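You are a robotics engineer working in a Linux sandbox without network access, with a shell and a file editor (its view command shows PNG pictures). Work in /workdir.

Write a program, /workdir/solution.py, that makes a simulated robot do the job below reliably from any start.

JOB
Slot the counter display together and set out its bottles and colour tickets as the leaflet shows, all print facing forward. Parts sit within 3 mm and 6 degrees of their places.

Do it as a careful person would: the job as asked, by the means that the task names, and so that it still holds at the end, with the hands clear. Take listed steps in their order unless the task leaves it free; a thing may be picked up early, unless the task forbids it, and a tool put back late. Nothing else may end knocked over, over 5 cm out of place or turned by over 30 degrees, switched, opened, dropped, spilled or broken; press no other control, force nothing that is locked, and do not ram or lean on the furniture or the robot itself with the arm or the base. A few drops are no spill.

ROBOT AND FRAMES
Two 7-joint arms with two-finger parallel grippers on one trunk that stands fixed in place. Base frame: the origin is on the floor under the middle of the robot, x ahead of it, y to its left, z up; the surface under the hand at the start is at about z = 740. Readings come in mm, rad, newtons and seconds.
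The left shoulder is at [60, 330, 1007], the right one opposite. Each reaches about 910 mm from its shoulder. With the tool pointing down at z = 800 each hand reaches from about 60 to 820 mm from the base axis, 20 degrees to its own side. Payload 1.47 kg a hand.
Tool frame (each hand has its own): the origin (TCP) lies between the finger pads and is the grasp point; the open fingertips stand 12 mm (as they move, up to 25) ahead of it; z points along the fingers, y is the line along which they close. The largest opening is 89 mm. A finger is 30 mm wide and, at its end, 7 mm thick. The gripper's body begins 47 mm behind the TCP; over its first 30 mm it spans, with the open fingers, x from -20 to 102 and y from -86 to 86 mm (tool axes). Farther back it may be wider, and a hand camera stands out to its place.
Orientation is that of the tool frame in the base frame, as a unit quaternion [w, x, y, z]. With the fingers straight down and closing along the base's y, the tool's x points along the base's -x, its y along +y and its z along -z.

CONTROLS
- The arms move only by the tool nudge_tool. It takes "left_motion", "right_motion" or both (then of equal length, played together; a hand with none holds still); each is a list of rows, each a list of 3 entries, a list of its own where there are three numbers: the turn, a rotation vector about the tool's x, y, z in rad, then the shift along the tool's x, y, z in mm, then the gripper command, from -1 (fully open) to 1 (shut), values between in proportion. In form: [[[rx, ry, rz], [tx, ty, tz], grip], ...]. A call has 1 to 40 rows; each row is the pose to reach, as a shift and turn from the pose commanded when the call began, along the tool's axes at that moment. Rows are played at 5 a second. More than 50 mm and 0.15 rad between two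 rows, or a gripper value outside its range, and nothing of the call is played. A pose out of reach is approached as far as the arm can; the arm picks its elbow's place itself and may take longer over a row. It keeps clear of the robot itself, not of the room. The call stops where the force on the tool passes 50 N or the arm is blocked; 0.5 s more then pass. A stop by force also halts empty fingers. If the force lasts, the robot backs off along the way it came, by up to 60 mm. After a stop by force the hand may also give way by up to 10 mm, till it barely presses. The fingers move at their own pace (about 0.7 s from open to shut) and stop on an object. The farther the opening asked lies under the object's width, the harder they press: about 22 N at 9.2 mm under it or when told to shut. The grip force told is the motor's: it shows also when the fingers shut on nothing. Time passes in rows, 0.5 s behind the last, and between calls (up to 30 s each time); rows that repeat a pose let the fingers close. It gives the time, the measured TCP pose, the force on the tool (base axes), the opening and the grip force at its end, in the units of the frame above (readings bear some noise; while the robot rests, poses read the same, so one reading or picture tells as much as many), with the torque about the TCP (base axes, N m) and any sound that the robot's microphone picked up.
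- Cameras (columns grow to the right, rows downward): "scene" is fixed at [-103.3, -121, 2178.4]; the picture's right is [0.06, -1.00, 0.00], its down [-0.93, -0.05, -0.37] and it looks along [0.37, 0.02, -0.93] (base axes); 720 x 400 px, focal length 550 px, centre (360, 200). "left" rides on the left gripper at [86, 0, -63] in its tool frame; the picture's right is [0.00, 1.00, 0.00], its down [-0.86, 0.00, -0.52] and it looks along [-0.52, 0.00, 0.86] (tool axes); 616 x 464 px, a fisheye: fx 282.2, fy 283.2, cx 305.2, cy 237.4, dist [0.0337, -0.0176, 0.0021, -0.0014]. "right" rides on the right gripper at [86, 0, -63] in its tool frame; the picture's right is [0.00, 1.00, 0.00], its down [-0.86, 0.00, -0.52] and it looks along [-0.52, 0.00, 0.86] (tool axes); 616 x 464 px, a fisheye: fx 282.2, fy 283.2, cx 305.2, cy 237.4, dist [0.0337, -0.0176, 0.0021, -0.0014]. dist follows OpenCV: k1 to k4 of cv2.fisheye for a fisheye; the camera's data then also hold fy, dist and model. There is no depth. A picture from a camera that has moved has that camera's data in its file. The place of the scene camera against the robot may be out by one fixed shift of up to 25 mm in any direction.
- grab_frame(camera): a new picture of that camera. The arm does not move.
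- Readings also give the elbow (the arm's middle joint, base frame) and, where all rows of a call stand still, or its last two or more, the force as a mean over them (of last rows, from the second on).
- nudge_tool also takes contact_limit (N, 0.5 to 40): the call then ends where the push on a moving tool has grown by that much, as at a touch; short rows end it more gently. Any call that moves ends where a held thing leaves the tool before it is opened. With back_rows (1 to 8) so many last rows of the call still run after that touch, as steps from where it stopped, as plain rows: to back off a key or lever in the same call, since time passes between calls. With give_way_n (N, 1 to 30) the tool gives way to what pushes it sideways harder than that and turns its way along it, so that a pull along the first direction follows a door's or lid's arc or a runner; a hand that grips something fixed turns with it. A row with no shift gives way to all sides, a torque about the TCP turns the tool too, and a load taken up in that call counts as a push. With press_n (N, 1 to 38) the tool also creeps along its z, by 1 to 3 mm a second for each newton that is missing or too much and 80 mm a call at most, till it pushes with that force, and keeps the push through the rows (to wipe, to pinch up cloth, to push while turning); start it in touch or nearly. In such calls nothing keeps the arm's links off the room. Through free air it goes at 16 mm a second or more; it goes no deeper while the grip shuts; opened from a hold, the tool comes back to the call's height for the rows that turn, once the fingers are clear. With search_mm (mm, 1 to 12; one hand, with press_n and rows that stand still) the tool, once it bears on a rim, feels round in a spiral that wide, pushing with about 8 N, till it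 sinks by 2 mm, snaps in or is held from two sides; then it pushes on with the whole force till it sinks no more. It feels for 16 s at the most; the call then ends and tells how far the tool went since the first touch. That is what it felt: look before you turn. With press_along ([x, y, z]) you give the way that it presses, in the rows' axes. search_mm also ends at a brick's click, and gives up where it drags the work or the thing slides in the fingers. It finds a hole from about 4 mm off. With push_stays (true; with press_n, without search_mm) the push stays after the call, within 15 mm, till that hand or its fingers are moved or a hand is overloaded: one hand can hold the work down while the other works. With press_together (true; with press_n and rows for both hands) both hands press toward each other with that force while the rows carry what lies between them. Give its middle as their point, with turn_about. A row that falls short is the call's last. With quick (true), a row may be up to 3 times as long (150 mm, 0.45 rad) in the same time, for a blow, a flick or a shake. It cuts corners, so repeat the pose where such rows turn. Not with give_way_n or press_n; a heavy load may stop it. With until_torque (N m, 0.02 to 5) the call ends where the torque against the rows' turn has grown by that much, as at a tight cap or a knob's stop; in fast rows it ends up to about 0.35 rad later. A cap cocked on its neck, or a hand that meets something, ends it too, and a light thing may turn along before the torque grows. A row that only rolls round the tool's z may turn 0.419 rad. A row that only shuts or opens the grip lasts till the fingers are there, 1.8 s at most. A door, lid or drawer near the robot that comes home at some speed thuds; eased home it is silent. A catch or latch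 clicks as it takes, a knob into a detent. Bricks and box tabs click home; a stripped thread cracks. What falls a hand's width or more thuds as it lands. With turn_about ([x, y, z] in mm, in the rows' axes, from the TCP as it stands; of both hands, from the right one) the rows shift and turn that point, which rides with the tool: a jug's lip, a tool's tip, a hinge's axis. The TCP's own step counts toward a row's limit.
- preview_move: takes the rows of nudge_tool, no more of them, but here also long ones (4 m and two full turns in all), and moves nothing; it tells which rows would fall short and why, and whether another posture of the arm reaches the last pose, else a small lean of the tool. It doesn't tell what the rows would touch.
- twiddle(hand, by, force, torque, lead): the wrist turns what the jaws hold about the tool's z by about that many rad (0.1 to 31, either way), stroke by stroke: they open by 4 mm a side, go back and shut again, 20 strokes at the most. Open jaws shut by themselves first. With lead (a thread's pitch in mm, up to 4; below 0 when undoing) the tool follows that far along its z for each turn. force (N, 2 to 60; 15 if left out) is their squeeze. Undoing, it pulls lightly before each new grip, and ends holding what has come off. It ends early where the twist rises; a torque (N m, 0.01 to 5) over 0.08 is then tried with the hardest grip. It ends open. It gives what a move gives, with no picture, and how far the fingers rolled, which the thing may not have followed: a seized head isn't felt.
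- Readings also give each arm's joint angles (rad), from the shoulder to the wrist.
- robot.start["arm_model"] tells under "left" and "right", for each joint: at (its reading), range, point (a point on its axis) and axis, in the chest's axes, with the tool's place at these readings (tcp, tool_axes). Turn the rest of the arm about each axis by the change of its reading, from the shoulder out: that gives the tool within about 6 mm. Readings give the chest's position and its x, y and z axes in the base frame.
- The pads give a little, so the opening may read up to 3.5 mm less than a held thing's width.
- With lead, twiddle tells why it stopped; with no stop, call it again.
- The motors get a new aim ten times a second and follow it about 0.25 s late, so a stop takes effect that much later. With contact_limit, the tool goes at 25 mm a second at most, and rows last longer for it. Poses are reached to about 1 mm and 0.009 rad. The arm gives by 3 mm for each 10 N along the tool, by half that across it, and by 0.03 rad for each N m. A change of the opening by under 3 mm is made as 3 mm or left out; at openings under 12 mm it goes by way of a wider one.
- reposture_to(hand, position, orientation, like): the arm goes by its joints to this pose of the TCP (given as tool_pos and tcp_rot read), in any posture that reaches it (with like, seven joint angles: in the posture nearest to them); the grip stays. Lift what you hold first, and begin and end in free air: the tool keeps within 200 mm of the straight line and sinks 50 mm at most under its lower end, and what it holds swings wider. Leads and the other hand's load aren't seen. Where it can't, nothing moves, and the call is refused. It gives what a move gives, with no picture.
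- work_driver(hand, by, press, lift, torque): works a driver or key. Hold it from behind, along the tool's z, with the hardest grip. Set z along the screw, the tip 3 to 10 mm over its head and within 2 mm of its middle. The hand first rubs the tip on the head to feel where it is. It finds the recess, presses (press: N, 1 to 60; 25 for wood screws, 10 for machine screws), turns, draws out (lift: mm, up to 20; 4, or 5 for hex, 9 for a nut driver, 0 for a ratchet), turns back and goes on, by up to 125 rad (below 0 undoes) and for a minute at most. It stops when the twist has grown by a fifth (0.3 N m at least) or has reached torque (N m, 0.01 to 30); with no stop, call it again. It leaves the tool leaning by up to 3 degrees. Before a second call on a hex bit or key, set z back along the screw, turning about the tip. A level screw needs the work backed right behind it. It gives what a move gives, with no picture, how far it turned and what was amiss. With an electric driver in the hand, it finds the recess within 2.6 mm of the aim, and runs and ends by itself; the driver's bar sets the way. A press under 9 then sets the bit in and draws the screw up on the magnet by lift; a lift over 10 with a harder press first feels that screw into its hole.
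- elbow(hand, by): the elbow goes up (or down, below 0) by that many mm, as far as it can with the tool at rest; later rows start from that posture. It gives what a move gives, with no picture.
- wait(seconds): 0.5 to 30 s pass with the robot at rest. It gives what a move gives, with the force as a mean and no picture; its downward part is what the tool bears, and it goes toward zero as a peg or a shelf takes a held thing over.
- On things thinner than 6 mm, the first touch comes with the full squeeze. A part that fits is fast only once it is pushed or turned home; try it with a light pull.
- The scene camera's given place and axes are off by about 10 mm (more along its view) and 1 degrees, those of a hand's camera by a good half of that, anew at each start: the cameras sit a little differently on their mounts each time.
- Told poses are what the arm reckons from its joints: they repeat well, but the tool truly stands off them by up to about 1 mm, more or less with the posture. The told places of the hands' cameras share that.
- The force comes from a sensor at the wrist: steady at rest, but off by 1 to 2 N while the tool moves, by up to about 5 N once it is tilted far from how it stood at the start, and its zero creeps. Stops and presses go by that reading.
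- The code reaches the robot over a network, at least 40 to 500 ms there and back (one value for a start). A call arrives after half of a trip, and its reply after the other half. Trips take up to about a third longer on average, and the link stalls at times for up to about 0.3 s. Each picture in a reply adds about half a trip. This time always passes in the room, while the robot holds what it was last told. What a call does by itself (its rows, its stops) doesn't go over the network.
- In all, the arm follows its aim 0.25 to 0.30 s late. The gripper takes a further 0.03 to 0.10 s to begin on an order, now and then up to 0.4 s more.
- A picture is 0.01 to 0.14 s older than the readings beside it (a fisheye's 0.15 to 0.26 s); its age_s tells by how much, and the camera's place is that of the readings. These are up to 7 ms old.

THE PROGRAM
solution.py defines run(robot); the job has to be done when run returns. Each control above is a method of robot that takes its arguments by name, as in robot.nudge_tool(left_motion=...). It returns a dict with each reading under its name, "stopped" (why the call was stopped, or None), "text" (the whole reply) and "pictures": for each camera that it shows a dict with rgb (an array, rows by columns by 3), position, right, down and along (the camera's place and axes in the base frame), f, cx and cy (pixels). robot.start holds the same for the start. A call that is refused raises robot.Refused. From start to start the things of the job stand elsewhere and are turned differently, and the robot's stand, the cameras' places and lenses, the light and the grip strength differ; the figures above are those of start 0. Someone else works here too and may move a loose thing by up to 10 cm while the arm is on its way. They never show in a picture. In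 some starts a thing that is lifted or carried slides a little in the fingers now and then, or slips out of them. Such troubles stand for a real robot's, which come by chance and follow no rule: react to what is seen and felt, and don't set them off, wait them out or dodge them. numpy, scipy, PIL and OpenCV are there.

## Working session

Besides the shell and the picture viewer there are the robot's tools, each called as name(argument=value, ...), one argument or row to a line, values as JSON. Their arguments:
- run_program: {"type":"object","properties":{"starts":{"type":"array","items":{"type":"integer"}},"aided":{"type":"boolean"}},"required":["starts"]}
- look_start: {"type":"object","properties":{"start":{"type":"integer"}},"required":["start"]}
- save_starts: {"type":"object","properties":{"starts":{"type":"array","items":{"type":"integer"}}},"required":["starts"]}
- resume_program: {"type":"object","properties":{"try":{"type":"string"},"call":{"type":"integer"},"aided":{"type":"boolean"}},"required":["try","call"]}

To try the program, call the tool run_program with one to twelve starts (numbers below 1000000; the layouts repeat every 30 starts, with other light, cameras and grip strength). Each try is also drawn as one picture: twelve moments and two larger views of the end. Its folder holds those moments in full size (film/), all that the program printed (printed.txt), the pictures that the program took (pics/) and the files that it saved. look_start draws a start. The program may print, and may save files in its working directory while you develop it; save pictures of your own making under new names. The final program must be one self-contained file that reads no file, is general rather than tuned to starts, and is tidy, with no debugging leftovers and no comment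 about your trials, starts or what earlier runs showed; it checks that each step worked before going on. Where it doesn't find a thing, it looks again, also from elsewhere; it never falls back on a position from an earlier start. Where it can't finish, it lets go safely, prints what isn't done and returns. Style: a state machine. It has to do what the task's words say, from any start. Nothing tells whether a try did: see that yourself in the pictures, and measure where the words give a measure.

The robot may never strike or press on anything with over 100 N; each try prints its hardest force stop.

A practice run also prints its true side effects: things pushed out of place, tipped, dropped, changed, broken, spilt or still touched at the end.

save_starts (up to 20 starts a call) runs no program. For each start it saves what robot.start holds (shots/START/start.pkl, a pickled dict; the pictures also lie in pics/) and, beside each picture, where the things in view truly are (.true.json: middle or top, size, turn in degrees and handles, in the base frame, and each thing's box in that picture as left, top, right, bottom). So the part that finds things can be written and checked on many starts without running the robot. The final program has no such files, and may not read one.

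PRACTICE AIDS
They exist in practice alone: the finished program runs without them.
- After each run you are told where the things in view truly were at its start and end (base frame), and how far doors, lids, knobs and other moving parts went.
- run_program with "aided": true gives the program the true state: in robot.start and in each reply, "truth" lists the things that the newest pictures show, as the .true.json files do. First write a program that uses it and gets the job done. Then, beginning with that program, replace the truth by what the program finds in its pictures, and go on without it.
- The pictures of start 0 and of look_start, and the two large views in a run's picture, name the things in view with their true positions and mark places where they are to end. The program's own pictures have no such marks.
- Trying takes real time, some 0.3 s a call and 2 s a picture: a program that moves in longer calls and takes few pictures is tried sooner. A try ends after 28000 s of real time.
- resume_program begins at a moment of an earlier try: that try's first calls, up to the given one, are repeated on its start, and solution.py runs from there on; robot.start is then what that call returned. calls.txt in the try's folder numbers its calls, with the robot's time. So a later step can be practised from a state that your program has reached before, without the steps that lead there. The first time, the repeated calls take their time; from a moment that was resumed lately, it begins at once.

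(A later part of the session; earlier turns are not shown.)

```bash
cd /workdir; sed -n 290,540p src/e_job.py; cat src/dev.py src/resume.py src/build.py
```

```text
        if todo[0].thing.pose is None:
            return self.search
        alike = [place for place in todo if place.takers == todo[0].takers and place.thing.kind == 'bottle' and place.thing.pose is not None]
        place = min(alike, key=lambda place: place.thing.pose[2, 2] < .7, default=todo[0])
        place.tries += 1
        if place.tries > MOST_TRIES:
            place.thing.given_up = True
            return self.choose
        if place.thing is self.sign and self.header.pose is not None and clearance(self.sign.boxes(), self.header.boxes(), 60) < 60:
            self.place = Place(self.header, STRIP_HOLDERS[0], [(10, 'x')], final=False)
        elif place.thing.kind == 'bottle' and place.thing.pose[2, 2] < .7:
            self.place = self.standing_room(place.thing)
        else:
            self.place = place
        self.variant = (place.tries - 1) // 3
        return self.approach

    def standing_room(self, bottle):
        """The free spot where a lying bottle is easiest to stand up."""
        others, solids = self.obstacles(bottle), self.solids(bottle)
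        spots = [shift(*point) for point in self.ground(np.arange(-190, 150, 45), np.arange(-400, 401, 45)) if point[2] == MAT_Z]
        spots = [spot for spot in spots if clearance(placed(self.base.pose @ spot, bottle.shape.boxes), solids, 45) >= 45]
        spots.sort(key=lambda spot: np.linalg.norm((self.base.pose @ spot)[:3, 3] - bottle.middle()))
        plans = [(plan_grasp(self.arms, bottle, self.base.pose @ spot, 0, others), spot) for spot in spots[:25]]
        grasp, spot = min(plans, key=lambda plan: plan[0].cost if plan[0] else np.inf, default=(None, None))
        if not grasp:
            raise Trouble(f'there is no way to stand the {bottle.name} up')
        return Place(bottle, spot, [], final=False)

    def approach(self):
        """Brings a hand over the thing and makes sure that it is still there."""
        thing = self.place.thing
        self.grasp = grasp = plan_grasp(self.arms, thing, self.place.goal(self.base), self.place.depth, self.obstacles(thing), self.variant)
        hover = None if grasp is None else perch(grasp.arm, grasp.taking(thing), 50, self.obstacles(), grasp.opening, 10)
        if hover is None:
            raise Trouble(f'there is no way to grasp the {thing.name}')
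        arm, other = grasp.arm, self.other(grasp.arm)
        poses = grasp.taking(thing), grasp.giving(self.place.goal(self.base))
        if min(clearance(arm.boxes(pose), other.boxes(), 70) for pose in poses) < 70:
            self.go_home(other)
        self.travel(arm, hover, grasp.opening)
        views, before = self.snap(arm), thing.pose
        share = self.confirm(thing, views)
        DEV.fitted(self, 'hover', views, [thing], share, before)  #DEV
        if share < .4:
            thing.pose = None
            return self.search
        return self.take if apart(thing.pose, before)[0] < 8 else self.approach

    def take(self):
        thing, grasp, arm = self.place.thing, self.grasp, self.grasp.arm
        pose = grasp.taking(thing)
        if arm.feel(arm.eased(raised(pose, 32)), 4, 5) or arm.feel(raised(pose, 12), 3, 4) or arm.feel(pose, 3, 3):
            raise Trouble(f'the fingers met something on their way to the {thing.name}')
        arm.set_fingers(0, pose)
        DEV.note('closed', arm.read('opening'), grasp.width, arm.read('wrist_force'))  #DEV
        if abs(arm.read('opening') - grasp.width + 1) > 3.5:
            arm.set_fingers(grasp.opening)
            raise Trouble(f'the fingers did not close on the {thing.name} as they should')
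        self.origin, others = thing.pose, self.solids(thing)
        lift = next((height for height in range(14, 70, 6) if clearance(placed(raised(thing.pose, height), thing.shape.boxes), others) > 3), 14)
        arm.load, arm.grip, arm.width = thing, grasp.grip, arm.read('opening')
        if arm.feel(raised(pose, lift), 10, 4):
            raise Trouble(f'the {thing.name} does not come free')
        return self.carry

    def carry(self):
        arm, place = self.grasp.arm, self.place
        self.target = place.goal(self.base) @ turn('z', self.grasp.spin)
        hover = perch(arm, self.target @ arm.grip, place.depth + 28, self.obstacles(), None, 9)
        if hover is None:
            raise Trouble(f'there is no room over the place of the {place.thing.name}')
        self.travel(arm, hover)
        if arm.feel(arm.eased(raised(self.target @ arm.grip, place.depth + 18)), 3, 4):
            raise Trouble(f'the {place.thing.name} met something over its place')
        return self.align

    def measure_held(self, views):
        """Fits the thing in the fingers, where it may have slid, together with its takers."""
        arm, thing = self.grasp.arm, self.place.thing
        pads = arm.pose @ shift(0, 0, tip_length(arm.width) - 10)
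        slides = [pads @ shift(x, 0, z) @ turn('y', angle) @ inverse(pads) @ thing.pose
                  for x in around(16, 4) for z in around(16, 4) for angle in around(12, 3)]
        seeds = [thing.pose] + likeliest(views, thing, np.array(slides), 3, self.solids(thing), 1)
        before = thing.pose  #DEV
        share = self.best_fit(thing, views, seeds, {**self.anchors(), thing: HELD}, inverse(thing.pose) @ pads)
        DEV.fitted(self, 'held', views, [thing, *self.anchors()], share, before)  #DEV
        return share

    def align(self):
        """The free hand looks at the thing and its place from two sides."""
        arm, place, watcher = self.grasp.arm, self.place, self.other(self.grasp.arm)
        focus = carried(self.target, (0, 0, place.depth + 12))
        distance = {'panel': 230, 'bottle': 220, 'ticket': 180}.get(place.thing.kind, 270)
        views = [view for azimuth in (-72, -20) for view in self.look(watcher, focus, azimuth * watcher.side, 36, distance)]
        views += self.snap(arm) if place.thing.kind not in ('panel', 'strip') else []
        if self.measure_held(views) < .35:
            place.thing.pose = arm.pose @ inverse(arm.grip)
            raise Trouble(f'the {place.thing.name} is not seen in the fingers')
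        arm.grip = inverse(place.thing.pose) @ arm.pose
        self.target = place.goal(self.base) @ turn('z', self.grasp.spin)
        return self.insert

    def stand(self):
        """Where the held thing's foot is from its seat."""
        return self.place.thing.pose[:3, 3] - self.target[:3, 3]

    def lower(self, offset, height, force, step):
        """Steers the held thing's foot to a point over its seat. Returns whether it met something."""
        arm = self.grasp.arm
        axes = (self.target @ arm.grip)[:3, :3]
        lever = axes @ arm.asked_axes.T @ (arm.pose - self.place.thing.pose)[:3, 3]
        met = arm.feel(frame(self.target[:3, 3] + [*offset, height] + lever, axes), force, step)
        DEV.lowered(self, height, offset, met)  #DEV
        return met

    def wriggle(self, offset):
        """Finds the way on for a thing that has caught on an edge. Returns the offset that lets it pass."""
        caught = self.stand()[2]
        ways = min(self.place.stages or [(0, 'xy')], key=lambda stage: abs(stage[0] - caught))[1]
        for probe in probes(ways):
            there = offset + probe
            if probe.any() and ways == 'x':
                self.lower(self.stand()[:2], caught - .7, 6, 1)
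                self.lower(there, caught - .7, 5, .4)
                there = np.array([self.stand()[0], offset[1]])
            elif probe.any():
                self.lower(self.stand()[:2], caught + 1.8, 8, 2)
                self.lower(there, caught + 1.2, 8, 2)
            if not self.lower(there, caught - 3.5, 2.5 if probe.any() else 4, .9) or self.stand()[2] < max(SEAT_PLAY, caught - 2):
                return there
        raise Trouble(f'the {self.place.thing.name} does not go in')

    def insert(self):
        """Feels the thing down into its seat."""
        arm, place, offset = self.grasp.arm, self.place, np.zeros(2)
        arm.settle(raised(self.target @ arm.grip, place.depth + 9))
        marks = [(place.depth + 5, 2)]
        for height, _ in [*place.stages, (0, '')]:
            marks += [(height + 2, 2.5), (height - 2.5, .9)]
        for height, step in marks:
            while height < self.stand()[2] - .5 and self.lower(offset, height, 2.5, step):
                if self.stand()[2] < SEAT_PLAY:
                    return self.release
                offset = self.wriggle(offset)
        if not self.lower(offset, -5, 2.5, .9):
            raise Trouble(f'nothing bears the {place.thing.name}')
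        return self.release

    def release(self):
        """Lets go once a picture shows the thing in its seat."""
        arm, place, thing = self.grasp.arm, self.place, self.place.thing
        if place.entry:
            aside = carried(inverse(self.base.pose @ place.seat), thing.pose[:3, 3])[1]
            if abs(aside) > 1:
                arm.feel(shift(*self.base.pose[:3, 1] * -aside) @ frame(arm.pose[:3, 3], arm.asked_axes), 3, 1)
        views = self.snap(self.other(arm))
        if self.measure_held(views) > .4:
            ends = carried(inverse(self.target) @ thing.pose, thing.shape.boxes[:, 0])[:, 2] - thing.shape.boxes[:, 0, 2]
            if ends.max() > 3:
                arm.grip = inverse(thing.pose) @ arm.pose
                raise Trouble(f'the {thing.name} is not down in its seat')
        others, here = self.obstacles(), frame(arm.pose[:3, 3], arm.asked_axes)
        room = [(min(1.5, clearance(arm.boxes(shift(-back, 0, 0) @ here, arm.width + more), others)) - back / 9, more, back)
                for more in (5.5, 8) + (11,) * (thing.kind != 'tier') for back in (0, 1.5)]
        _, more, back = max(room)
        arm.load, here = None, shift(-back, 0, 0) @ here
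        arm.set_fingers(arm.width + more, here)
        return self.withdraw

    def withdraw(self):
        arm = self.grasp.arm
        here = frame(arm.pose[:3, 3], arm.asked_axes)
        arm.feel(raised(here, 16), 6, 4)
        hover = perch(arm, here, 45, self.obstacles(), None, 10)
        if hover is None or arm.feel(arm.eased(raised(here, 34)), 6, 5) or arm.feel(hover, 6, 5):
            raise Trouble(f'the {arm.name} hand does not come clear')
        return self.inspect

    def inspect(self):
        """Checks that the thing stays where it belongs."""
        place, thing = self.place, self.place.thing
        views, before = self.snap(*self.arms), thing.pose
        seeds = likeliest(views, thing, np.array([raised(self.target, height) for height in np.arange(0, place.depth + 4, 3)]), 2.5, self.solids(thing), 1)
        share = self.best_fit(thing, views, [self.target, *seeds], {**self.anchors(), thing: LOOSE / 2})
        DEV.fitted(self, 'inspect', views, [thing, *self.anchors()], share, before)  #DEV
        if share < .35:
            thing.pose = None
            return self.search
        distance, angle = place.misfit(self.base)
        DEV.note('misfit', round(distance, 2), round(angle, 2))  #DEV
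        thing.done = place.final and distance < 2.8 and angle < 5.5
        return self.choose

    # ---- states: trouble and the end

    def recover(self):
        """Gets the hands into free air, and goes on from what is then in them."""
        if self.base.pose is None or self.place is None:
            return self.raise_arms
        for arm in self.arms:
            if arm.load and not arm.holds():
                arm.load.pose, arm.load = None, None
                arm.set_fingers(arm.width + 8)
            for _ in range(5):
                higher = arm.eased(raised(arm.pose, 18))
                if arm.gap(arm.pose, self.obstacles()) > 8 or arm.feel(higher, 8, 4):
                    break
        if self.grasp and self.grasp.arm.load:
            self.place.tries += 1
            return self.carry if self.place.tries <= MOST_TRIES else self.put_back
        for arm in self.arms:
            self.go_home(arm)
        return self.choose

    def put_back(self):
        """Returns a thing that will not go in to where it came from."""
        thing, arm = self.place.thing, self.grasp.arm
        if not self.place.final:
            return self.stop
        depth = 0 if thing.kind in ('bottle', 'tier') else 10
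        self.place = Place(thing, inverse(self.base.pose) @ self.origin, [(depth, 'xy')] * bool(depth), final=False)
        self.grasp.spin = 0
        return self.carry

    def review(self):
        """Looks the whole display over once more."""
        return self.stop

    def stop(self):
        for arm in self.arms:
            try:
                if arm.load:
                    arm.feel(raised(arm.pose, -150), 3, 4)
                    arm.load = None
                    arm.set_fingers(arm.width + 10)
                    arm.feel(raised(arm.pose, 60), 8, 5)
                self.go_home(arm)
            except Trouble as trouble:
                print(f'trouble: {trouble}')
        undone = [thing.name for thing in self.things if not thing.done]
        print('not done: ' + ', '.join(undone) if undone else 'the display is complete')
        DEV.finish(self)  #DEV
        return None


def run(robot):
    job = Job(robot)
    job.run(job.raise_arms)


import pickle, time
class Dev:
    def __init__(s):
        s.f=None; s.n=0; s.clock=0; s.calls=0; s.truth=[]; s.k=0; s.t0=time.time(); s.job=None; s.save=True; s.snaps={}
    def note(s,*a):
        if s.f is None: s.f=open('log.txt','w'); s.c=open('calls.log','w')
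        print(f'{s.clock:4.0f} #{s.calls}',*[str(x).replace('np.float64','') for x in a],file=s.f,flush=True)
    def call(s,control,args,r):
        s.calls+=1; s.clock=r.get('clock',s.clock)
        if s.f is None: s.note('begin')
        if r.get('truth') is not None and control=='grab_frame': s.truth=r['truth'] if not isinstance(r['truth'],dict) else r['truth'].get('things',[])
        if control=='grab_frame':
            s.n+=1; s.last_pic=r['pictures'][args['camera']]
            return
        h=args.get('hand') or ('left' if 'left_motion' in args else 'right')
        if control!='wait': print(s.calls,s.clock,control,h,len(args.get(h+'_motion',[])),args.get('contact_limit'),r[h+'_tool_pos'],r[h+'_joint angles'],r[h+'_elbow'],'F',r[h+'_wrist_force'],r[h+'_ft_torque'],r[h+'_opening'],r['stopped'],file=s.c,flush=True)
        if r['stopped'] and 'as much as was asked' not in r['stopped']: s.note('STOP',r['stopped'][:100])
        for line in r['text'].split('\n'):
            if 'sound' in line or 'thud' in line or 'click' in line: s.note('SOUND',line)
    def state(s,job,state):
        s.job=job
        if s.save and job.base.pose is not None: s.snapshot(job,state)
        if state.__name__ in('approach','search','recover','survey','review','stop','put_back'): s.note('==',state.__name__,job.place.thing.name if job.place else '','real',round(time.time()-s.t0))
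    def snapshot(s,job,state):
        p,g=job.place,job.grasp
        d=dict(state=state.__name__,n=s.n,k=s.k,calls=s.calls,things={t.name:{k:v for k,v in vars(t).items() if k!='shape'} for t in [job.base,*job.things]},tries=[q.tries for q in job.places],
               arms=[dict({k:v for k,v in vars(a).items() if k not in('link','camera','load','model','chest','shoulder')},load=a.load and a.load.name,camera=vars(a.camera)) for a in job.arms],
               place=None if p is None else job.places.index(p) if p in job.places else dict(vars(p),thing=p.thing.name,takers=()),
               grasp=g and dict(vars(g),arm=g.arm.name),job={k:v for k,v in vars(job).items() if isinstance(v,(int,float,bool,np.ndarray))})
        s.snaps[s.calls]=d
        with open('states.pkl','ab') as f: pickle.dump(d,f)
    def restore(s,job,d):
        by={t.name:t for t in [job.base,*job.things]}
        for n,v in d['things'].items(): vars(by[n]).update(v)
        for q,n in zip(job.places,d['tries']): q.tries=n
        for a,v in zip(job.arms,d['arms']):
            v=dict(v); vars(a.camera).update(v.pop('camera')); v.pop('rest',0); v['load']=by.get(v['load']); vars(a).update(v)
        p=d['place']
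        if isinstance(p,int): job.place=job.places[p]
        elif p: job.place=Place(by[p['thing']],p['seat'],p['stages'],final=False); vars(job.place).update(dict(p,thing=by[p['thing']]))
        if d['grasp']: job.grasp=Grasp.__new__(Grasp); vars(job.grasp).update(dict(d['grasp'],arm=getattr(job,d['grasp']['arm'])))
        vars(job).update(d['job']); s.calls=d['calls']; return getattr(job,d['state'])
    def views(s,views):
        for k,v in enumerate(views): v.index=s.n-len(views)+k+1
    def true(s,thing):
        key={'panel':'panel','bottle':thing.name.split()[0]+' dummy','tier':thing.colour,'ticket':'ticket'}.get(thing.kind) or thing.name.split()[-1 if 'rail' in thing.name else 0]
        c=carried(thing.pose,(0,0,thing.shape.height/2)); T=[t for t in s.truth if key in t['name']]
        if not T: return ''
        t=min(T,key=lambda t:np.linalg.norm(c-t['centre'])); return f"err {(c-t['centre']).round(1)} tilt {t['tilt']}"
    def where(s,job,thing):
        if thing.pose is None: return 'None'
        k=inverse(job.base.pose)@thing.pose
        return f"{k[:3,3].round(1)} r{np.degrees(unscrew(k)[3:]).round(1)} {s.true(thing)}"
    def found(s,job,thing,shares): s.note('found',thing.name,[float(x) for x in shares],s.where(job,thing))
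    def dump(s,job,tag,views,things,extra=None):
        if not s.save: return
        s.k+=1
        d=dict(views=[dict(index=v.index,told=v.told,mount=v.camera.mount,balance=v.camera.balance,error=v.error,robot=v.robot_boxes,hand='left' if v.camera is job.left.camera else 'right') for v in views],
               poses={t.name:t.pose for t in [job.base,*job.things]},things=[t.name for t in things],extra=extra,reading={k:v for k,v in job.link.reading.items() if k not in('pictures','truth','text')})
        pickle.dump(d,open(f'f{s.k:03d}_{tag}.pkl','wb'))
    def calibrated(s,job,share,close,wide):
        s.note('cal',round(share,2),len(close),len(wide),job.base.pose[:3,3].round(2),(unscrew(job.base.pose)[3:]*1e3).round(1),*[(unscrew(a.camera.mount)*[1,1,1,1e3,1e3,1e3]).round(1) for a in job.arms],'view err',np.array([unscrew(v.error)*[1,1,1,1e3,1e3,1e3] for v in close+wide]).std(0).round(2))
        s.dump(job,'survey',close+wide,[job.base]+[t for t in job.things if t.pose is not None])
    def fitted(s,job,tag,views,things,share,before):
        t=things[0]; s.dump(job,tag,views,things,before)
        d=unscrew(inverse(before)@t.pose)
        s.note(f'f{s.k}',tag,len(views),round(share,2),'moved',d[:3].round(1),np.degrees(d[3:]).round(1),s.where(job,t) if tag!='held' else s.true(t),*[f'{o.name[0]}:{np.degrees(unscrew(o.pose)[3]):.1f}' for o in things[1:] if o.kind=='panel'])
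    def lowered(s,job,height,offset,met):
        arm=job.grasp.arm; d=unscrew(inverse(job.target)@job.place.thing.pose)
        if met or height<0: s.note('  low',round(height,1),offset.round(1),'MET' if met else '',job.stand().round(1),(d[3:]*1e3).round())
    def finish(s,job):
        s.note('END',[t.name for t in job.things if not t.done],'troubles',job.troubles,'pics',s.n,'real',round(time.time()-s.t0))
DEV=Dev(); np.set_printoptions(suppress=True,linewidth=250)
RESUME=None
def resumed(robot):
    import base64,zlib
    d=pickle.loads(zlib.decompress(base64.b64decode(RESUME)))
    robot.start.setdefault('arm_model',d['arm_model']); robot.start['pictures']={h:{'rgb':np.random.randint(150,170,(40,40,3))} for h in('left','right')}
    job=Job(robot); first=DEV.restore(job,d); return job,first
"""python src/resume.py RUNDIR [CALL [extra.py]] : list states, or write a solution that resumes at that call"""
import sys,pickle,zlib,base64,os
sys.path.insert(0,os.path.dirname(__file__)); import build
def states(run):
    out=[]
    with open(run+'/states.pkl','rb') as f:
        while True:
            try: out.append(pickle.load(f))
            except EOFError: return out
if __name__=='__main__':
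    S=states(sys.argv[1])
    if len(sys.argv)==2:
        print(' '.join(f"{d['calls']}:{d['state']}"+(f"[{d['place'] if isinstance(d['place'],int) else 'tmp'}]" if d['state']=='approach' else '') for d in S)); sys.exit()
    d=[d for d in S if d['calls']==int(sys.argv[2])][0]; print(d['state'])
    d['arm_model']=pickle.load(open('/workdir/shots/0/start.pkl','rb'))['arm_model']
    s=build.source(True)+f"RESUME={base64.b64encode(zlib.compress(pickle.dumps(d)))!r}\ndef run(robot):\n    job,first=resumed(robot); job.run(first)\n"
    if len(sys.argv)>3: s+=open(sys.argv[3]).read()
    open('/workdir/solution.py','w').write(s)
import sys,glob,os
D=os.path.dirname(os.path.abspath(__file__))
def source(dev=True):
    parts=[open(f).read() for f in sorted(glob.glob(D+'/[a-z]_*.py'))]
    if dev: return ''.join(parts)+open(D+'/dev.py').read()
    return ''.join(l for l in ''.join(parts).splitlines(True) if not l.rstrip().endswith('#DEV'))
if __name__=='__main__':
    s=source('final' not in sys.argv); compile(s,'s','exec'); open(D+'/../solution.py','w').write(s); print(s.count('\n'),'lines')
```

```bash
cd /workdir; cat runs/016_start0/log.txt | cut -c1-190 | grep -v "  low" | head -150
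```

```text
   2 #1 begin
  25 #9 base [0.9, 0.52, 0.34]
  25 #9 == survey  real 26
 121 #68 found left side panel [0.74] [  19.7 -170.1  -18. ] r[ 0.2  0.1 -0. ] err [-0.1  0.1 -0.7] tilt 0
 121 #68 found right side panel [0.61] [  19.8 -215.8  -18. ] r[0.2 0.1 0.1] err [ 0.   0.4 -0.9] tilt 0
 121 #68 found middle rail [0.9] [-18.7 289.8 -18.1] r[-0.  -0.2  0. ] err [-0.8  0.4 -0. ] tilt 0
 121 #68 found rear rail [0.87] [ 19.4 289.8 -18.1] r[ 0.  -0.5  0. ] err [-0.8  0.4 -0. ] tilt 0
 121 #68 found front sign [0.91] [ 57.6 289.8 -17.9] r[ 0.  -0.3  0.1] err [-0.6  0.4  0.2] tilt 0
 121 #68 found header sign [0.94] [ 96.1 290.3 -19.1] r[ 0.  -2.3 -0.1] err [-0.2  0.8 -1.1] tilt 2
 121 #68 found cream tier [0.8] [-84.3 289.9 -18.4] r[0.1 0.  0.1] err [-0.4  0.4 -0.3] tilt 0
 121 #68 found gold tier [0.8] [-166.4  290.2  -18.1] r[-0.  0.  0.] err [-0.5  0.7 -0. ] tilt 0
 121 #68 found tall amber bottle [0.67, 0.21] [-123.8 -403.   -17.4] r[ 0.1  0.3 -0. ] err [-0.2  0.3 -1. ] tilt 0
 121 #68 found tall blue bottle [0.84] [  93.6 -323.1  -17.7] r[-0.   0.1 -0. ] err [-0.1  0.5 -1.2] tilt 0
 121 #68 found tall white bottle [0.84] [ -42.3 -385.2  -17.9] r[-0.   0.2  0. ] err [ 0.   0.3 -1.5] tilt 0
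 121 #68 found tall black bottle [0.75] [-184.3 -296.4  -17.7] r[-0.1  0.1  0. ] err [-0.   0.1 -1.1] tilt 0
 121 #68 found small amber bottle [0.69] [ -96.4 -199.6  -17.3] r[ 0.2  0.  -0. ] err [-0.2  0.7 -0.1] tilt 0
 121 #68 found small blue bottle [0.82] [-174.3 -176.   -17.2] r[ 0.1  0.1 -0. ] err [-0.1  0.3  0.1] tilt 0
 121 #68 found small white bottle [0.85] [ -33.5 -261.8  -17.7] r[ 0.1  0.2 -0. ] err [-0.2  0.6 -0.6] tilt 0
 121 #68 found small black bottle [0.78] [-198.3  -11.9  -17.6] r[0. 0. 0.] err [-0.2  0.5  0. ] tilt 0
 121 #68 found amber ticket [0.0, 0.0, 0.77] [-160.1  -32.2  -17.7] r[-0.  -0.4 -0.5] 
 121 #68 found blue ticket [0.73] [-160.2   96.1  -17.6] r[ 0.  -0.6  0.1] 
 121 #68 found white ticket [0.21, 0.78] [-160.6  -96.3  -17.5] r[0.  0.  0.3] 
 121 #68 found black ticket [0.67] [-160.7   32.1  -18.2] r[ 0.   0.6 -0.2] 
 121 #68 cal 0.93 8 7 [532.2   -4.37 766.18] [1.6 2.1 1.2] [-2.   5.7 -2.7 -3.2 -6.  -0.9] [-3.6 -1.5 -5.6  0.3 -5.4  4.6] view err [0.07 0.06 0.08 0.3  0.23 0.17]
 121 #68 == search  real 330
 121 #68 == approach left side panel real 330
 121 #68 plan left side panel 83 [((1.1), 'right', [20.0, 0.0, 85.0], 180, -180, 10, 0)]
 158 #72 f2 hover 1 0.69 moved [-1.1 -0.8 -0. ] [-0.3  0.1 -0.2] [  18.3 -170.9  -18.6] r[-0.1  0.  -0.3] err [-1.1 -0.3 -0.8] tilt 0
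 165 #76 closed 6.1 6 [-0.3, 0.8, -0.1]
 184 #88 f3 held 2 0.83 moved [ 1.7 -0.5  0.4] [-0.2  0.  -0. ] err [ 0.1 -0.2 -0.5] tilt 0
 197 #97 f4 held 1 0.8 moved [-0.2 -0.3  0.3] [-0.1  0.4 -0. ] err [-0.   0.5  0. ] tilt 0
 206 #104 f5 inspect 2 0.7 moved [-0.4 -0.1 -0.2] [-0.1 -0.2 -0.1] [  9.1 111.8 -12.5] r[-0.2  0.1 -0.2] err [-0.7  0.6 -0.1] tilt 0
 206 #104 misfit 0.47 0.23
 206 #104 == approach right side panel real 449
 206 #104 plan right side panel 71 [((0.2), 'right', [20.0, 0.0, 73.0], -180, -180, 10, 0)]
 211 #107 f6 hover 1 0.55 moved [-1.6 -0.7 -0.2] [-0.2  0.  -0.2] [  17.9 -216.6  -18.9] r[ 0.  -0.  -0.2] err [-1.6 -0.1 -1.1] tilt 0
 219 #111 closed 6.1 6 [0.0, 0.8, 0.3]
 245 #124 f7 held 2 0.66 moved [ 0.9 -0.2  0.6] [0.  0.5 0. ] err [-0.   0.3 -0.3] tilt 0
 259 #134 f8 held 1 0.58 moved [ 1.  -0.  -0.4] [-0.  -0.4  0. ] err [-0.3 -0.2 -0.6] tilt 0
 268 #141 f9 inspect 2 0.5 moved [-1.  -1.2  0.1] [-0.5  0.2 -0.7] [   8.6 -113.2  -12.5] r[-0.7 -0.2 -0.7] err [-1.2 -0.8 -0.6] tilt 0
 268 #141 misfit 0.89 0.72
 268 #141 == approach middle rail real 554
 268 #141 plan middle rail 563 [((0.5), 'left', [0.0, 0.0, 35.0], 90, 90, 0, 0)]
 288 #150 f10 hover 1 0.94 moved [-0.3 -0.7 -0.1] [-0. -0. -0.] [-18.9 289.1 -18.8] r[ 0.  -0.3 -0. ] err [-1.2 -0.3 -0.1] tilt 0
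 295 #154 closed 4.0 4 [1.4, -1.7, 1.4]
 320 #169 f11 held 2 0.91 moved [-0.5  0.7 -0.1] [-0.4 -0.3 -0.1] err [-0.3  0.4  0.1] tilt 0 l:0.1 r:-0.3
 337 #180 f12 held 1 0.84 moved [ 0.   0.3 -0.2] [-0.2 -0.1  0. ] err [-0.2  0.4 -0.8] tilt 0 l:0.2 r:-0.5
 345 #187 f13 inspect 2 0.94 moved [-0.3 -0.6  0.4] [ 0.1 -0.3  0.1] [-11.8   0.2   1.4] r[-0.1 -0.1 -0.1] err [-0.6 -0.2 -0.3] tilt 0 l:0.4 r:-0.5
 345 #187 misfit 0.69 0.14
 345 #187 == approach rear rail real 678
 345 #187 plan rear rail 532 [((1.4), 'left', [0.0, -15.0, 35.0], -90, -90, 0, 0)]
 370 #201 f14 hover 1 0.85 moved [ 0.3  0.1 -0. ] [ 0.   0.2 -0. ] [ 19.7 289.8 -18.6] r[ 0.  -0.4 -0.1] err [-0.5  0.5 -0.1] tilt 0
 378 #205 closed 4.0 4 [0.3, 0.3, 0.2]
 408 #222 f15 held 2 0.79 moved [-0.1 -0.3 -0.4] [-0.4 -0.1  0.1] err [-0.2  0.7  0.1] tilt 0 l:0.3 r:-0.3
 424 #232 f16 held 1 0.79 moved [ 0.1 -0.2 -0.5] [ 0.1 -0.1 -0. ] err [-0.   0.5 -0.4] tilt 0 l:0.4 r:-0.2
 432 #239 f17 inspect 2 0.93 moved [-0.2 -0.2  0.1] [-0.1 -0.1 -0.2] [48.6 -0.2 37.6] r[-0.  -0.5 -0. ] err [-0.3  0.4 -0.3] tilt 0 l:0.4 r:-0.1
 432 #239 misfit 0.42 0.47
 432 #239 == approach header sign real 811
 432 #239 plan header sign 511 [((0.0), 'left', [0.0, 0.0, 145.0], 90, 90, 0, 0)]
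 447 #245 f18 hover 1 0.73 moved [-0.6  0.   0.1] [0.  0.2 0.1] [ 95.5 290.2 -19.4] r[ 0.  -2.2 -0. ] err [-0.6  0.8 -1. ] tilt 2
 454 #249 closed 4.0 4 [0.7, 1.1, 2.0]
 504 #268 f19 held 2 0.86 moved [0.8 0.2 1.6] [-0.1 -0.3 -0.1] err [-0.3  0.3  0.1] tilt 0
 528 #286 f20 held 1 0.92 moved [-0.   0.5 -0.9] [ 0.3  0.  -0. ] err [-0.3  0.6 -0.1] tilt 1
 536 #293 f21 inspect 2 0.81 moved [-1.2 -0.5  0.6] [-0.2 -0.2  0.1] [-18.4 290.  -18.1] r[ 0.1 -0.2  0.2] err [-0.8  0.4  0.5] tilt 0
 536 #293 misfit 0.77 0.26
 536 #293 == approach front sign real 977
 536 #293 plan front sign 460 [((0.2), 'left', [0.0, 0.0, 37.0], 90, 90, 0, 0)]
 555 #301 f22 hover 1 0.86 moved [-0.5 -0.4 -0. ] [-0.   0.1 -0.1] [ 57.2 289.4 -18.4] r[ 0.  -0.4 -0.1] err [-1.1  0.   0.1] tilt 0
 561 #305 closed 4.0 4 [0.9, 1.1, 0.0]
 597 #324 f23 held 2 0.82 moved [-0.5  0.2  0.3] [-0.1 -0.2 -0.2] err [ 0.1  0.2 -0.3] tilt 0 l:0.7 r:0.3
 612 #334 f24 held 1 0.88 moved [-0.   0.4 -0. ] [-0.1  0.   0. ] err [-0.7  0.2  0.2] tilt 0 l:0.8 r:0.1
 619 #341 f25 inspect 2 0.85 moved [-0.4 -0.   0.1] [0.  0.3 0. ] [-61.3   0.6   2.1] r[-0.1  0.3  0.2] err [-0.9  0.2  0.4] tilt 0 l:0.7 r:-0.1
 619 #341 misfit 0.67 0.34
 619 #341 == approach header sign real 1108
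 619 #341 plan header sign 609 [((0.1), 'left', [0.0, 2.0, 132.0], 90, 90, 10, 0)]
 630 #346 f26 hover 1 0.67 moved [-0.1  0.   0. ] [ 0.  -0.1 -0. ] [-18.5 290.  -18.1] r[ 0.1 -0.3  0.2] err [-0.9  0.4  0.5] tilt 0
 637 #350 closed 4.0 4 [-0.5, 0.5, 0.4]
 660 #363 f27 held 2 0.86 moved [-0.4 -0.1 -0.1] [ 0.   0.  -0.1] err [-0.4  0.7  0.2] tilt 0 l:0.7 r:0.2
 676 #373 f28 held 1 0.91 moved [ 1.2 -0.  -1.3] [ 0.  -0.5  0. ] err [-0.5  0.1 -0.6] tilt 0 l:1.1 r:0.3
 685 #380 f29 inspect 2 0.81 moved [-0.9 -0.  -0.1] [0.  0.3 0. ] [75.8  0.7 83.2] r[ 0.  -0.2  0.2] err [-0.9  0.1 -0.8] tilt 0 l:0.7 r:0.4
 685 #380 misfit 1.88 0.22
 685 #380 == approach cream tier real 1207
 685 #380 plan cream tier 52 [((2.8), 'left', [16.0, 26.0, 30.0], 90, 90, 0, 0)]
 702 #388 f30 hover 1 0.86 moved [-0.8  0.3  0.6] [ 0.  0. -0.] [-85.1 290.2 -18.5] r[ 0.1 -0.1 -0. ] err [-1.2  0.7  0.4] tilt 0
 709 #392 closed 16.3 17.0 [-0.4, 0.9, 0.4]
 751 #412 f31 held 3 0.92 moved [-0.5  0.2  0.7] [0.1 0.  0.2] err [-0.2  0.3  0.1] tilt 0 l:0.9 r:0.5
 774 #429 f32 held 1 0.86 moved [-0.2  0.  -0. ] [0.1 0.1 0. ] err [-0.6  0.2 -0.4] tilt 0 l:0.9 r:0.3
 782 #436 f33 inspect 2 0.91 moved [-0.3  0.1 -0.6] [ 0.3 -0.4  0. ] [-29.1  -0.2  33.8] r[ 0.1 -0.4 -0.1] err [-0.9  0.3  0. ] tilt 0 l:1.0 r:0.2
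 782 #436 misfit 0.73 0.4
 782 #436 == approach gold tier real 1362
 782 #436 plan gold tier 56 [((14.4), 'left', [-19.0, -26.0, 30.0], 90, 90, 0, 0)]
 794 #441 f34 hover 1 0.62 moved [-0.7 -0.3  0.4] [ 0.1 -0.  -0. ] [-167.   290.   -18.6] r[ 0.  -0.1 -0. ] err [-1.2  0.4  0.4] tilt 0
 801 #445 closed 12.8 12.540064205622889 [-0.1, 0.7, 0.5]
 840 #465 f35 held 3 0.84 moved [-0.7  0.1 -0.3] [-0.1  0.3  0. ] err [ 0.2 -0.1  0. ] tilt 0 l:0.9 r:0.1
 857 #477 f36 held 1 0.89 moved [ 0.   0.7 -0.1] [-0.1  0.1  0. ] err [0.1 0.5 0.7] tilt 0 l:1.1 r:0.1
 865 #484 f37 inspect 2 0.89 moved [ 0.2 -0.2 -0.5] [-0.4  0.6  0. ] [31.9 -0.3 70. ] r[-0.2  0.7  0.2] err [-0.7  0.3  0.2] tilt 0 l:1.0 r:0.1
 865 #484 misfit 0.54 0.78
 865 #484 == approach tall amber bottle real 1494
 865 #484 plan tall amber bottle 4344 [((0.3), 'right', [-2.0, -1.0, 136.0], -150, -150, 12, 0)]
 880 #489 f38 hover 1 0.64 moved [-0.1 -0.7  0.4] [-0.1 -0.2  0. ] [-124.3 -403.6  -17.8] r[-0.  0. -0.] err [-0.5 -0.2 -0.5] tilt 0
 887 #493 closed 25.9 26.4 [-0.3, -0.2, 0.1]
 920 #511 f39 held 3 0.6 moved [ 0.3 -0.   1.5] [-0.   0.1  0. ] err [ 0.1 -0.2  1.3] tilt 0
 931 #519 f40 held 1 0.49 moved [ 1.4  0.8 -0.5] [ 0.5 -0.8  0. ] err [ 0.2 -0.3  0.1] tilt 0
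 939 #526 f41 inspect 2 0.49 moved [-2.1 -0.   0.1] [-0.1  1.  -0.2] [31.6 77.9 74.5] r[ 0.4  0.2 -0. ] err [-0.8 -0.1  0.2] tilt 0
 939 #526 misfit 0.81 0.45
 939 #526 == approach tall blue bottle real 1594
 939 #526 plan tall blue bottle 3888 [((0.0), 'right', [-3.0, -1.0, 136.0], -165, -165, 12, 0)]
 950 #532 f42 hover 1 0.68 moved [-0.8  0.2  0.6] [ 0.3  0.  -0. ] [  92.5 -323.   -17.6] r[ 0.2 -0.  -0. ] err [-0.9  0.4 -0.6] tilt 0
 957 #536 closed 26.9 26.4 [0.1, -0.6, 0.6]
1021 #564 f43 held 3 0.47 moved [ 1.1 -0.   0.4] [-0.  -0.3 -0. ] err [0.1 0.3 0.7] tilt 0
1032 #572 f44 held 1 0.34 moved [1.9 0.7 0. ] [ 0.2 -0.7  0. ] err [1.  0.6 0.5] tilt 0
1039 #579 f45 inspect 2 0.43 moved [-2.7 -0.1 -0.3] [0.1 0.5 0. ] [31.6 26.4 74.5] r[ 0.4 -0.1 -0. ] err [-0.1  0.4  0.1] tilt 0
1039 #579 misfit 0.45 0.47
1039 #579 == approach tall white bottle real 1733
1039 #579 plan tall white bottle 4272 [((0.0), 'right', [-3.0, 1.0, 136.0], 165, 165, 12, 0)]
1053 #587 f46 hover 1 0.69 moved [-0.9 -0.   0.6] [ 0.1 -0.2 -0. ] [ -43.6 -385.3  -18.1] r[ 0.1 -0.1 -0. ] err [-1.   0.2 -1. ] tilt 0
1060 #591 closed 26.4 26.4 [-0.4, -0.3, 0.1]
1102 #612 f47 held 3 0.73 moved [0.7 0.2 1. ] [ 0.2 -0.2  0. ] err [-0.5  0.3  0.3] tilt 0
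1113 #620 f48 held 1 0.79 moved [ 2.9 -0.7 -0.9] [-0.4 -1.2  0. ] err [ 0.9 -0.1 -0.6] tilt 0
1121 #627 f49 inspect 2 0.74 moved [-2.3  1.   0.2] [0.5 1.  0.2] [ 32.6 -26.2  74. ] r[-0.1 -0.4 -0. ] err [-1.4  0.4 -0.4] tilt 0
1121 #627 misfit 0.61 0.41
1121 #627 == approach tall black bottle real 1845
1121 #627 plan tall black bottle 5904 [((0.2), 'right', [0.0, 0.0, 133.0], 165, 165, 0, 0)]
1126 #630 f50 hover 1 0.74 moved [-1.2 -0.3  0.3] [-0. -0.  0.] [-185.9 -296.6  -18.4] r[-0.1 -0.  -0. ] err [-1.3 -0.2 -0.8] tilt 0
1134 #634 closed 26.4 26.4 [-0.1, -0.6, 0.1]
1166 #648 f51 held 3 0.57 moved [ 7.  -2.6 -0.4] [-1.6 -5.4 -0. ] err [-0.5 -0.5 -2.1] tilt 0
1238 #702 TROUBLE the tall black bottle does not go in
1238 #702 == recover tall black bottle real 2056
1262 #716 f52 held 3 0.61 moved [-1.7  0.1  0.5] [0.3 1.3 0. ] err [-0.7 -0.8 -1.4] tilt 6
1324 #766 f53 held 1 0.53 moved [-0.6 -0.   0.1] [-0.3 -1.  -0. ] err [-2.9  0.1 -1. ] tilt 4
1332 #773 f54 inspect 2 0.52 moved [-2.9  0.5  0.2] [-0.2  0.7 -0.3] [ 30.7 -78.1  73.7] r[-0.4 -0.3  0. ] err [-1.  -0.2 -0.9] tilt 0
1332 #773 misfit 1.22 0.55
1332 #773 == approach small amber bottle real 2251
1332 #773 plan small amber bottle 6840 [((0.3), 'right', [-3.0, 1.0, 113.0], 165, 165, 12, 0)]
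1347 #779 f55 hover 1 0.56 moved [-0.8 -1.1  0.3] [-0.3  0.1 -0. ] [ -97.5 -200.7  -17.8] r[-0.  0. -0.] err [-0.9 -0.2  0.3] tilt 0
1354 #783 closed 26.4 26.4 [-0.4, -0.8, 0.2]
1395 #804 f56 held 3 0.65 moved [-0.1 -0.   0.4] [0.1 0.  0. ] err [-0.3 -0.1  1.3] tilt 0
1406 #812 f57 held 1 0.67 moved [ 3.2 -0.4 -2.5] [0.5 1.4 0. ] err [ 4.2 -0.5 -1.3] tilt 0
1414 #819 f58 inspect 2 0.63 moved [-3.4  1.3  2.3] [ 0.  -1.3 -0. ] [-28.6  78.7  38.7] r[ 0.5  0.  -0. ] err [-0.3  0.7  1.1] tilt 0
1414 #819 misfit 0.79 0.52
1414 #819 == approach small blue bottle real 2361
1414 #819 plan small blue bottle 7464 [((0.1), 'right', [-4.0, 4.0, 114.0], 135, 135, 22, 0)]
1438 #827 f59 hover 1 0.72 moved [-1.   0.   0.4] [ 0.1 -0.  -0. ] [-175.6 -175.9  -17.8] r[ 0.1 -0.  -0. ] err [-1.1  0.3  0.4] tilt 0
1445 #831 closed 25.9 26.4 [-0.5, -0.5, 0.5]
1500 #862 f60 held 3 0.64 moved [0.3 0.  0.7] [ 0.  -0.3  0. ] err [-0.1  0.2  0.8] tilt 0
1511 #870 f61 held 1 0.53 moved [-1.8  2.   0.4] [ 1.1  1.  -0. ] err [-1.1  1.3  1.1] tilt 0
1519 #877 f62 inspect 2 0.65 moved [ 1.2 -2.  -0.4] [-0.9 -0.7  0.3] [-29.   25.6  38.3] r[-0.  0.  0.] err [-0.6  0.1  0.6] tilt 0
1519 #877 misfit 0.67 0.05
1519 #877 == approach small white bottle real 2506
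1519 #877 plan small white bottle 5208 [((0.0), 'right', [-3.0, 1.0, 113.0], 165, 165, 12, 0)]
```

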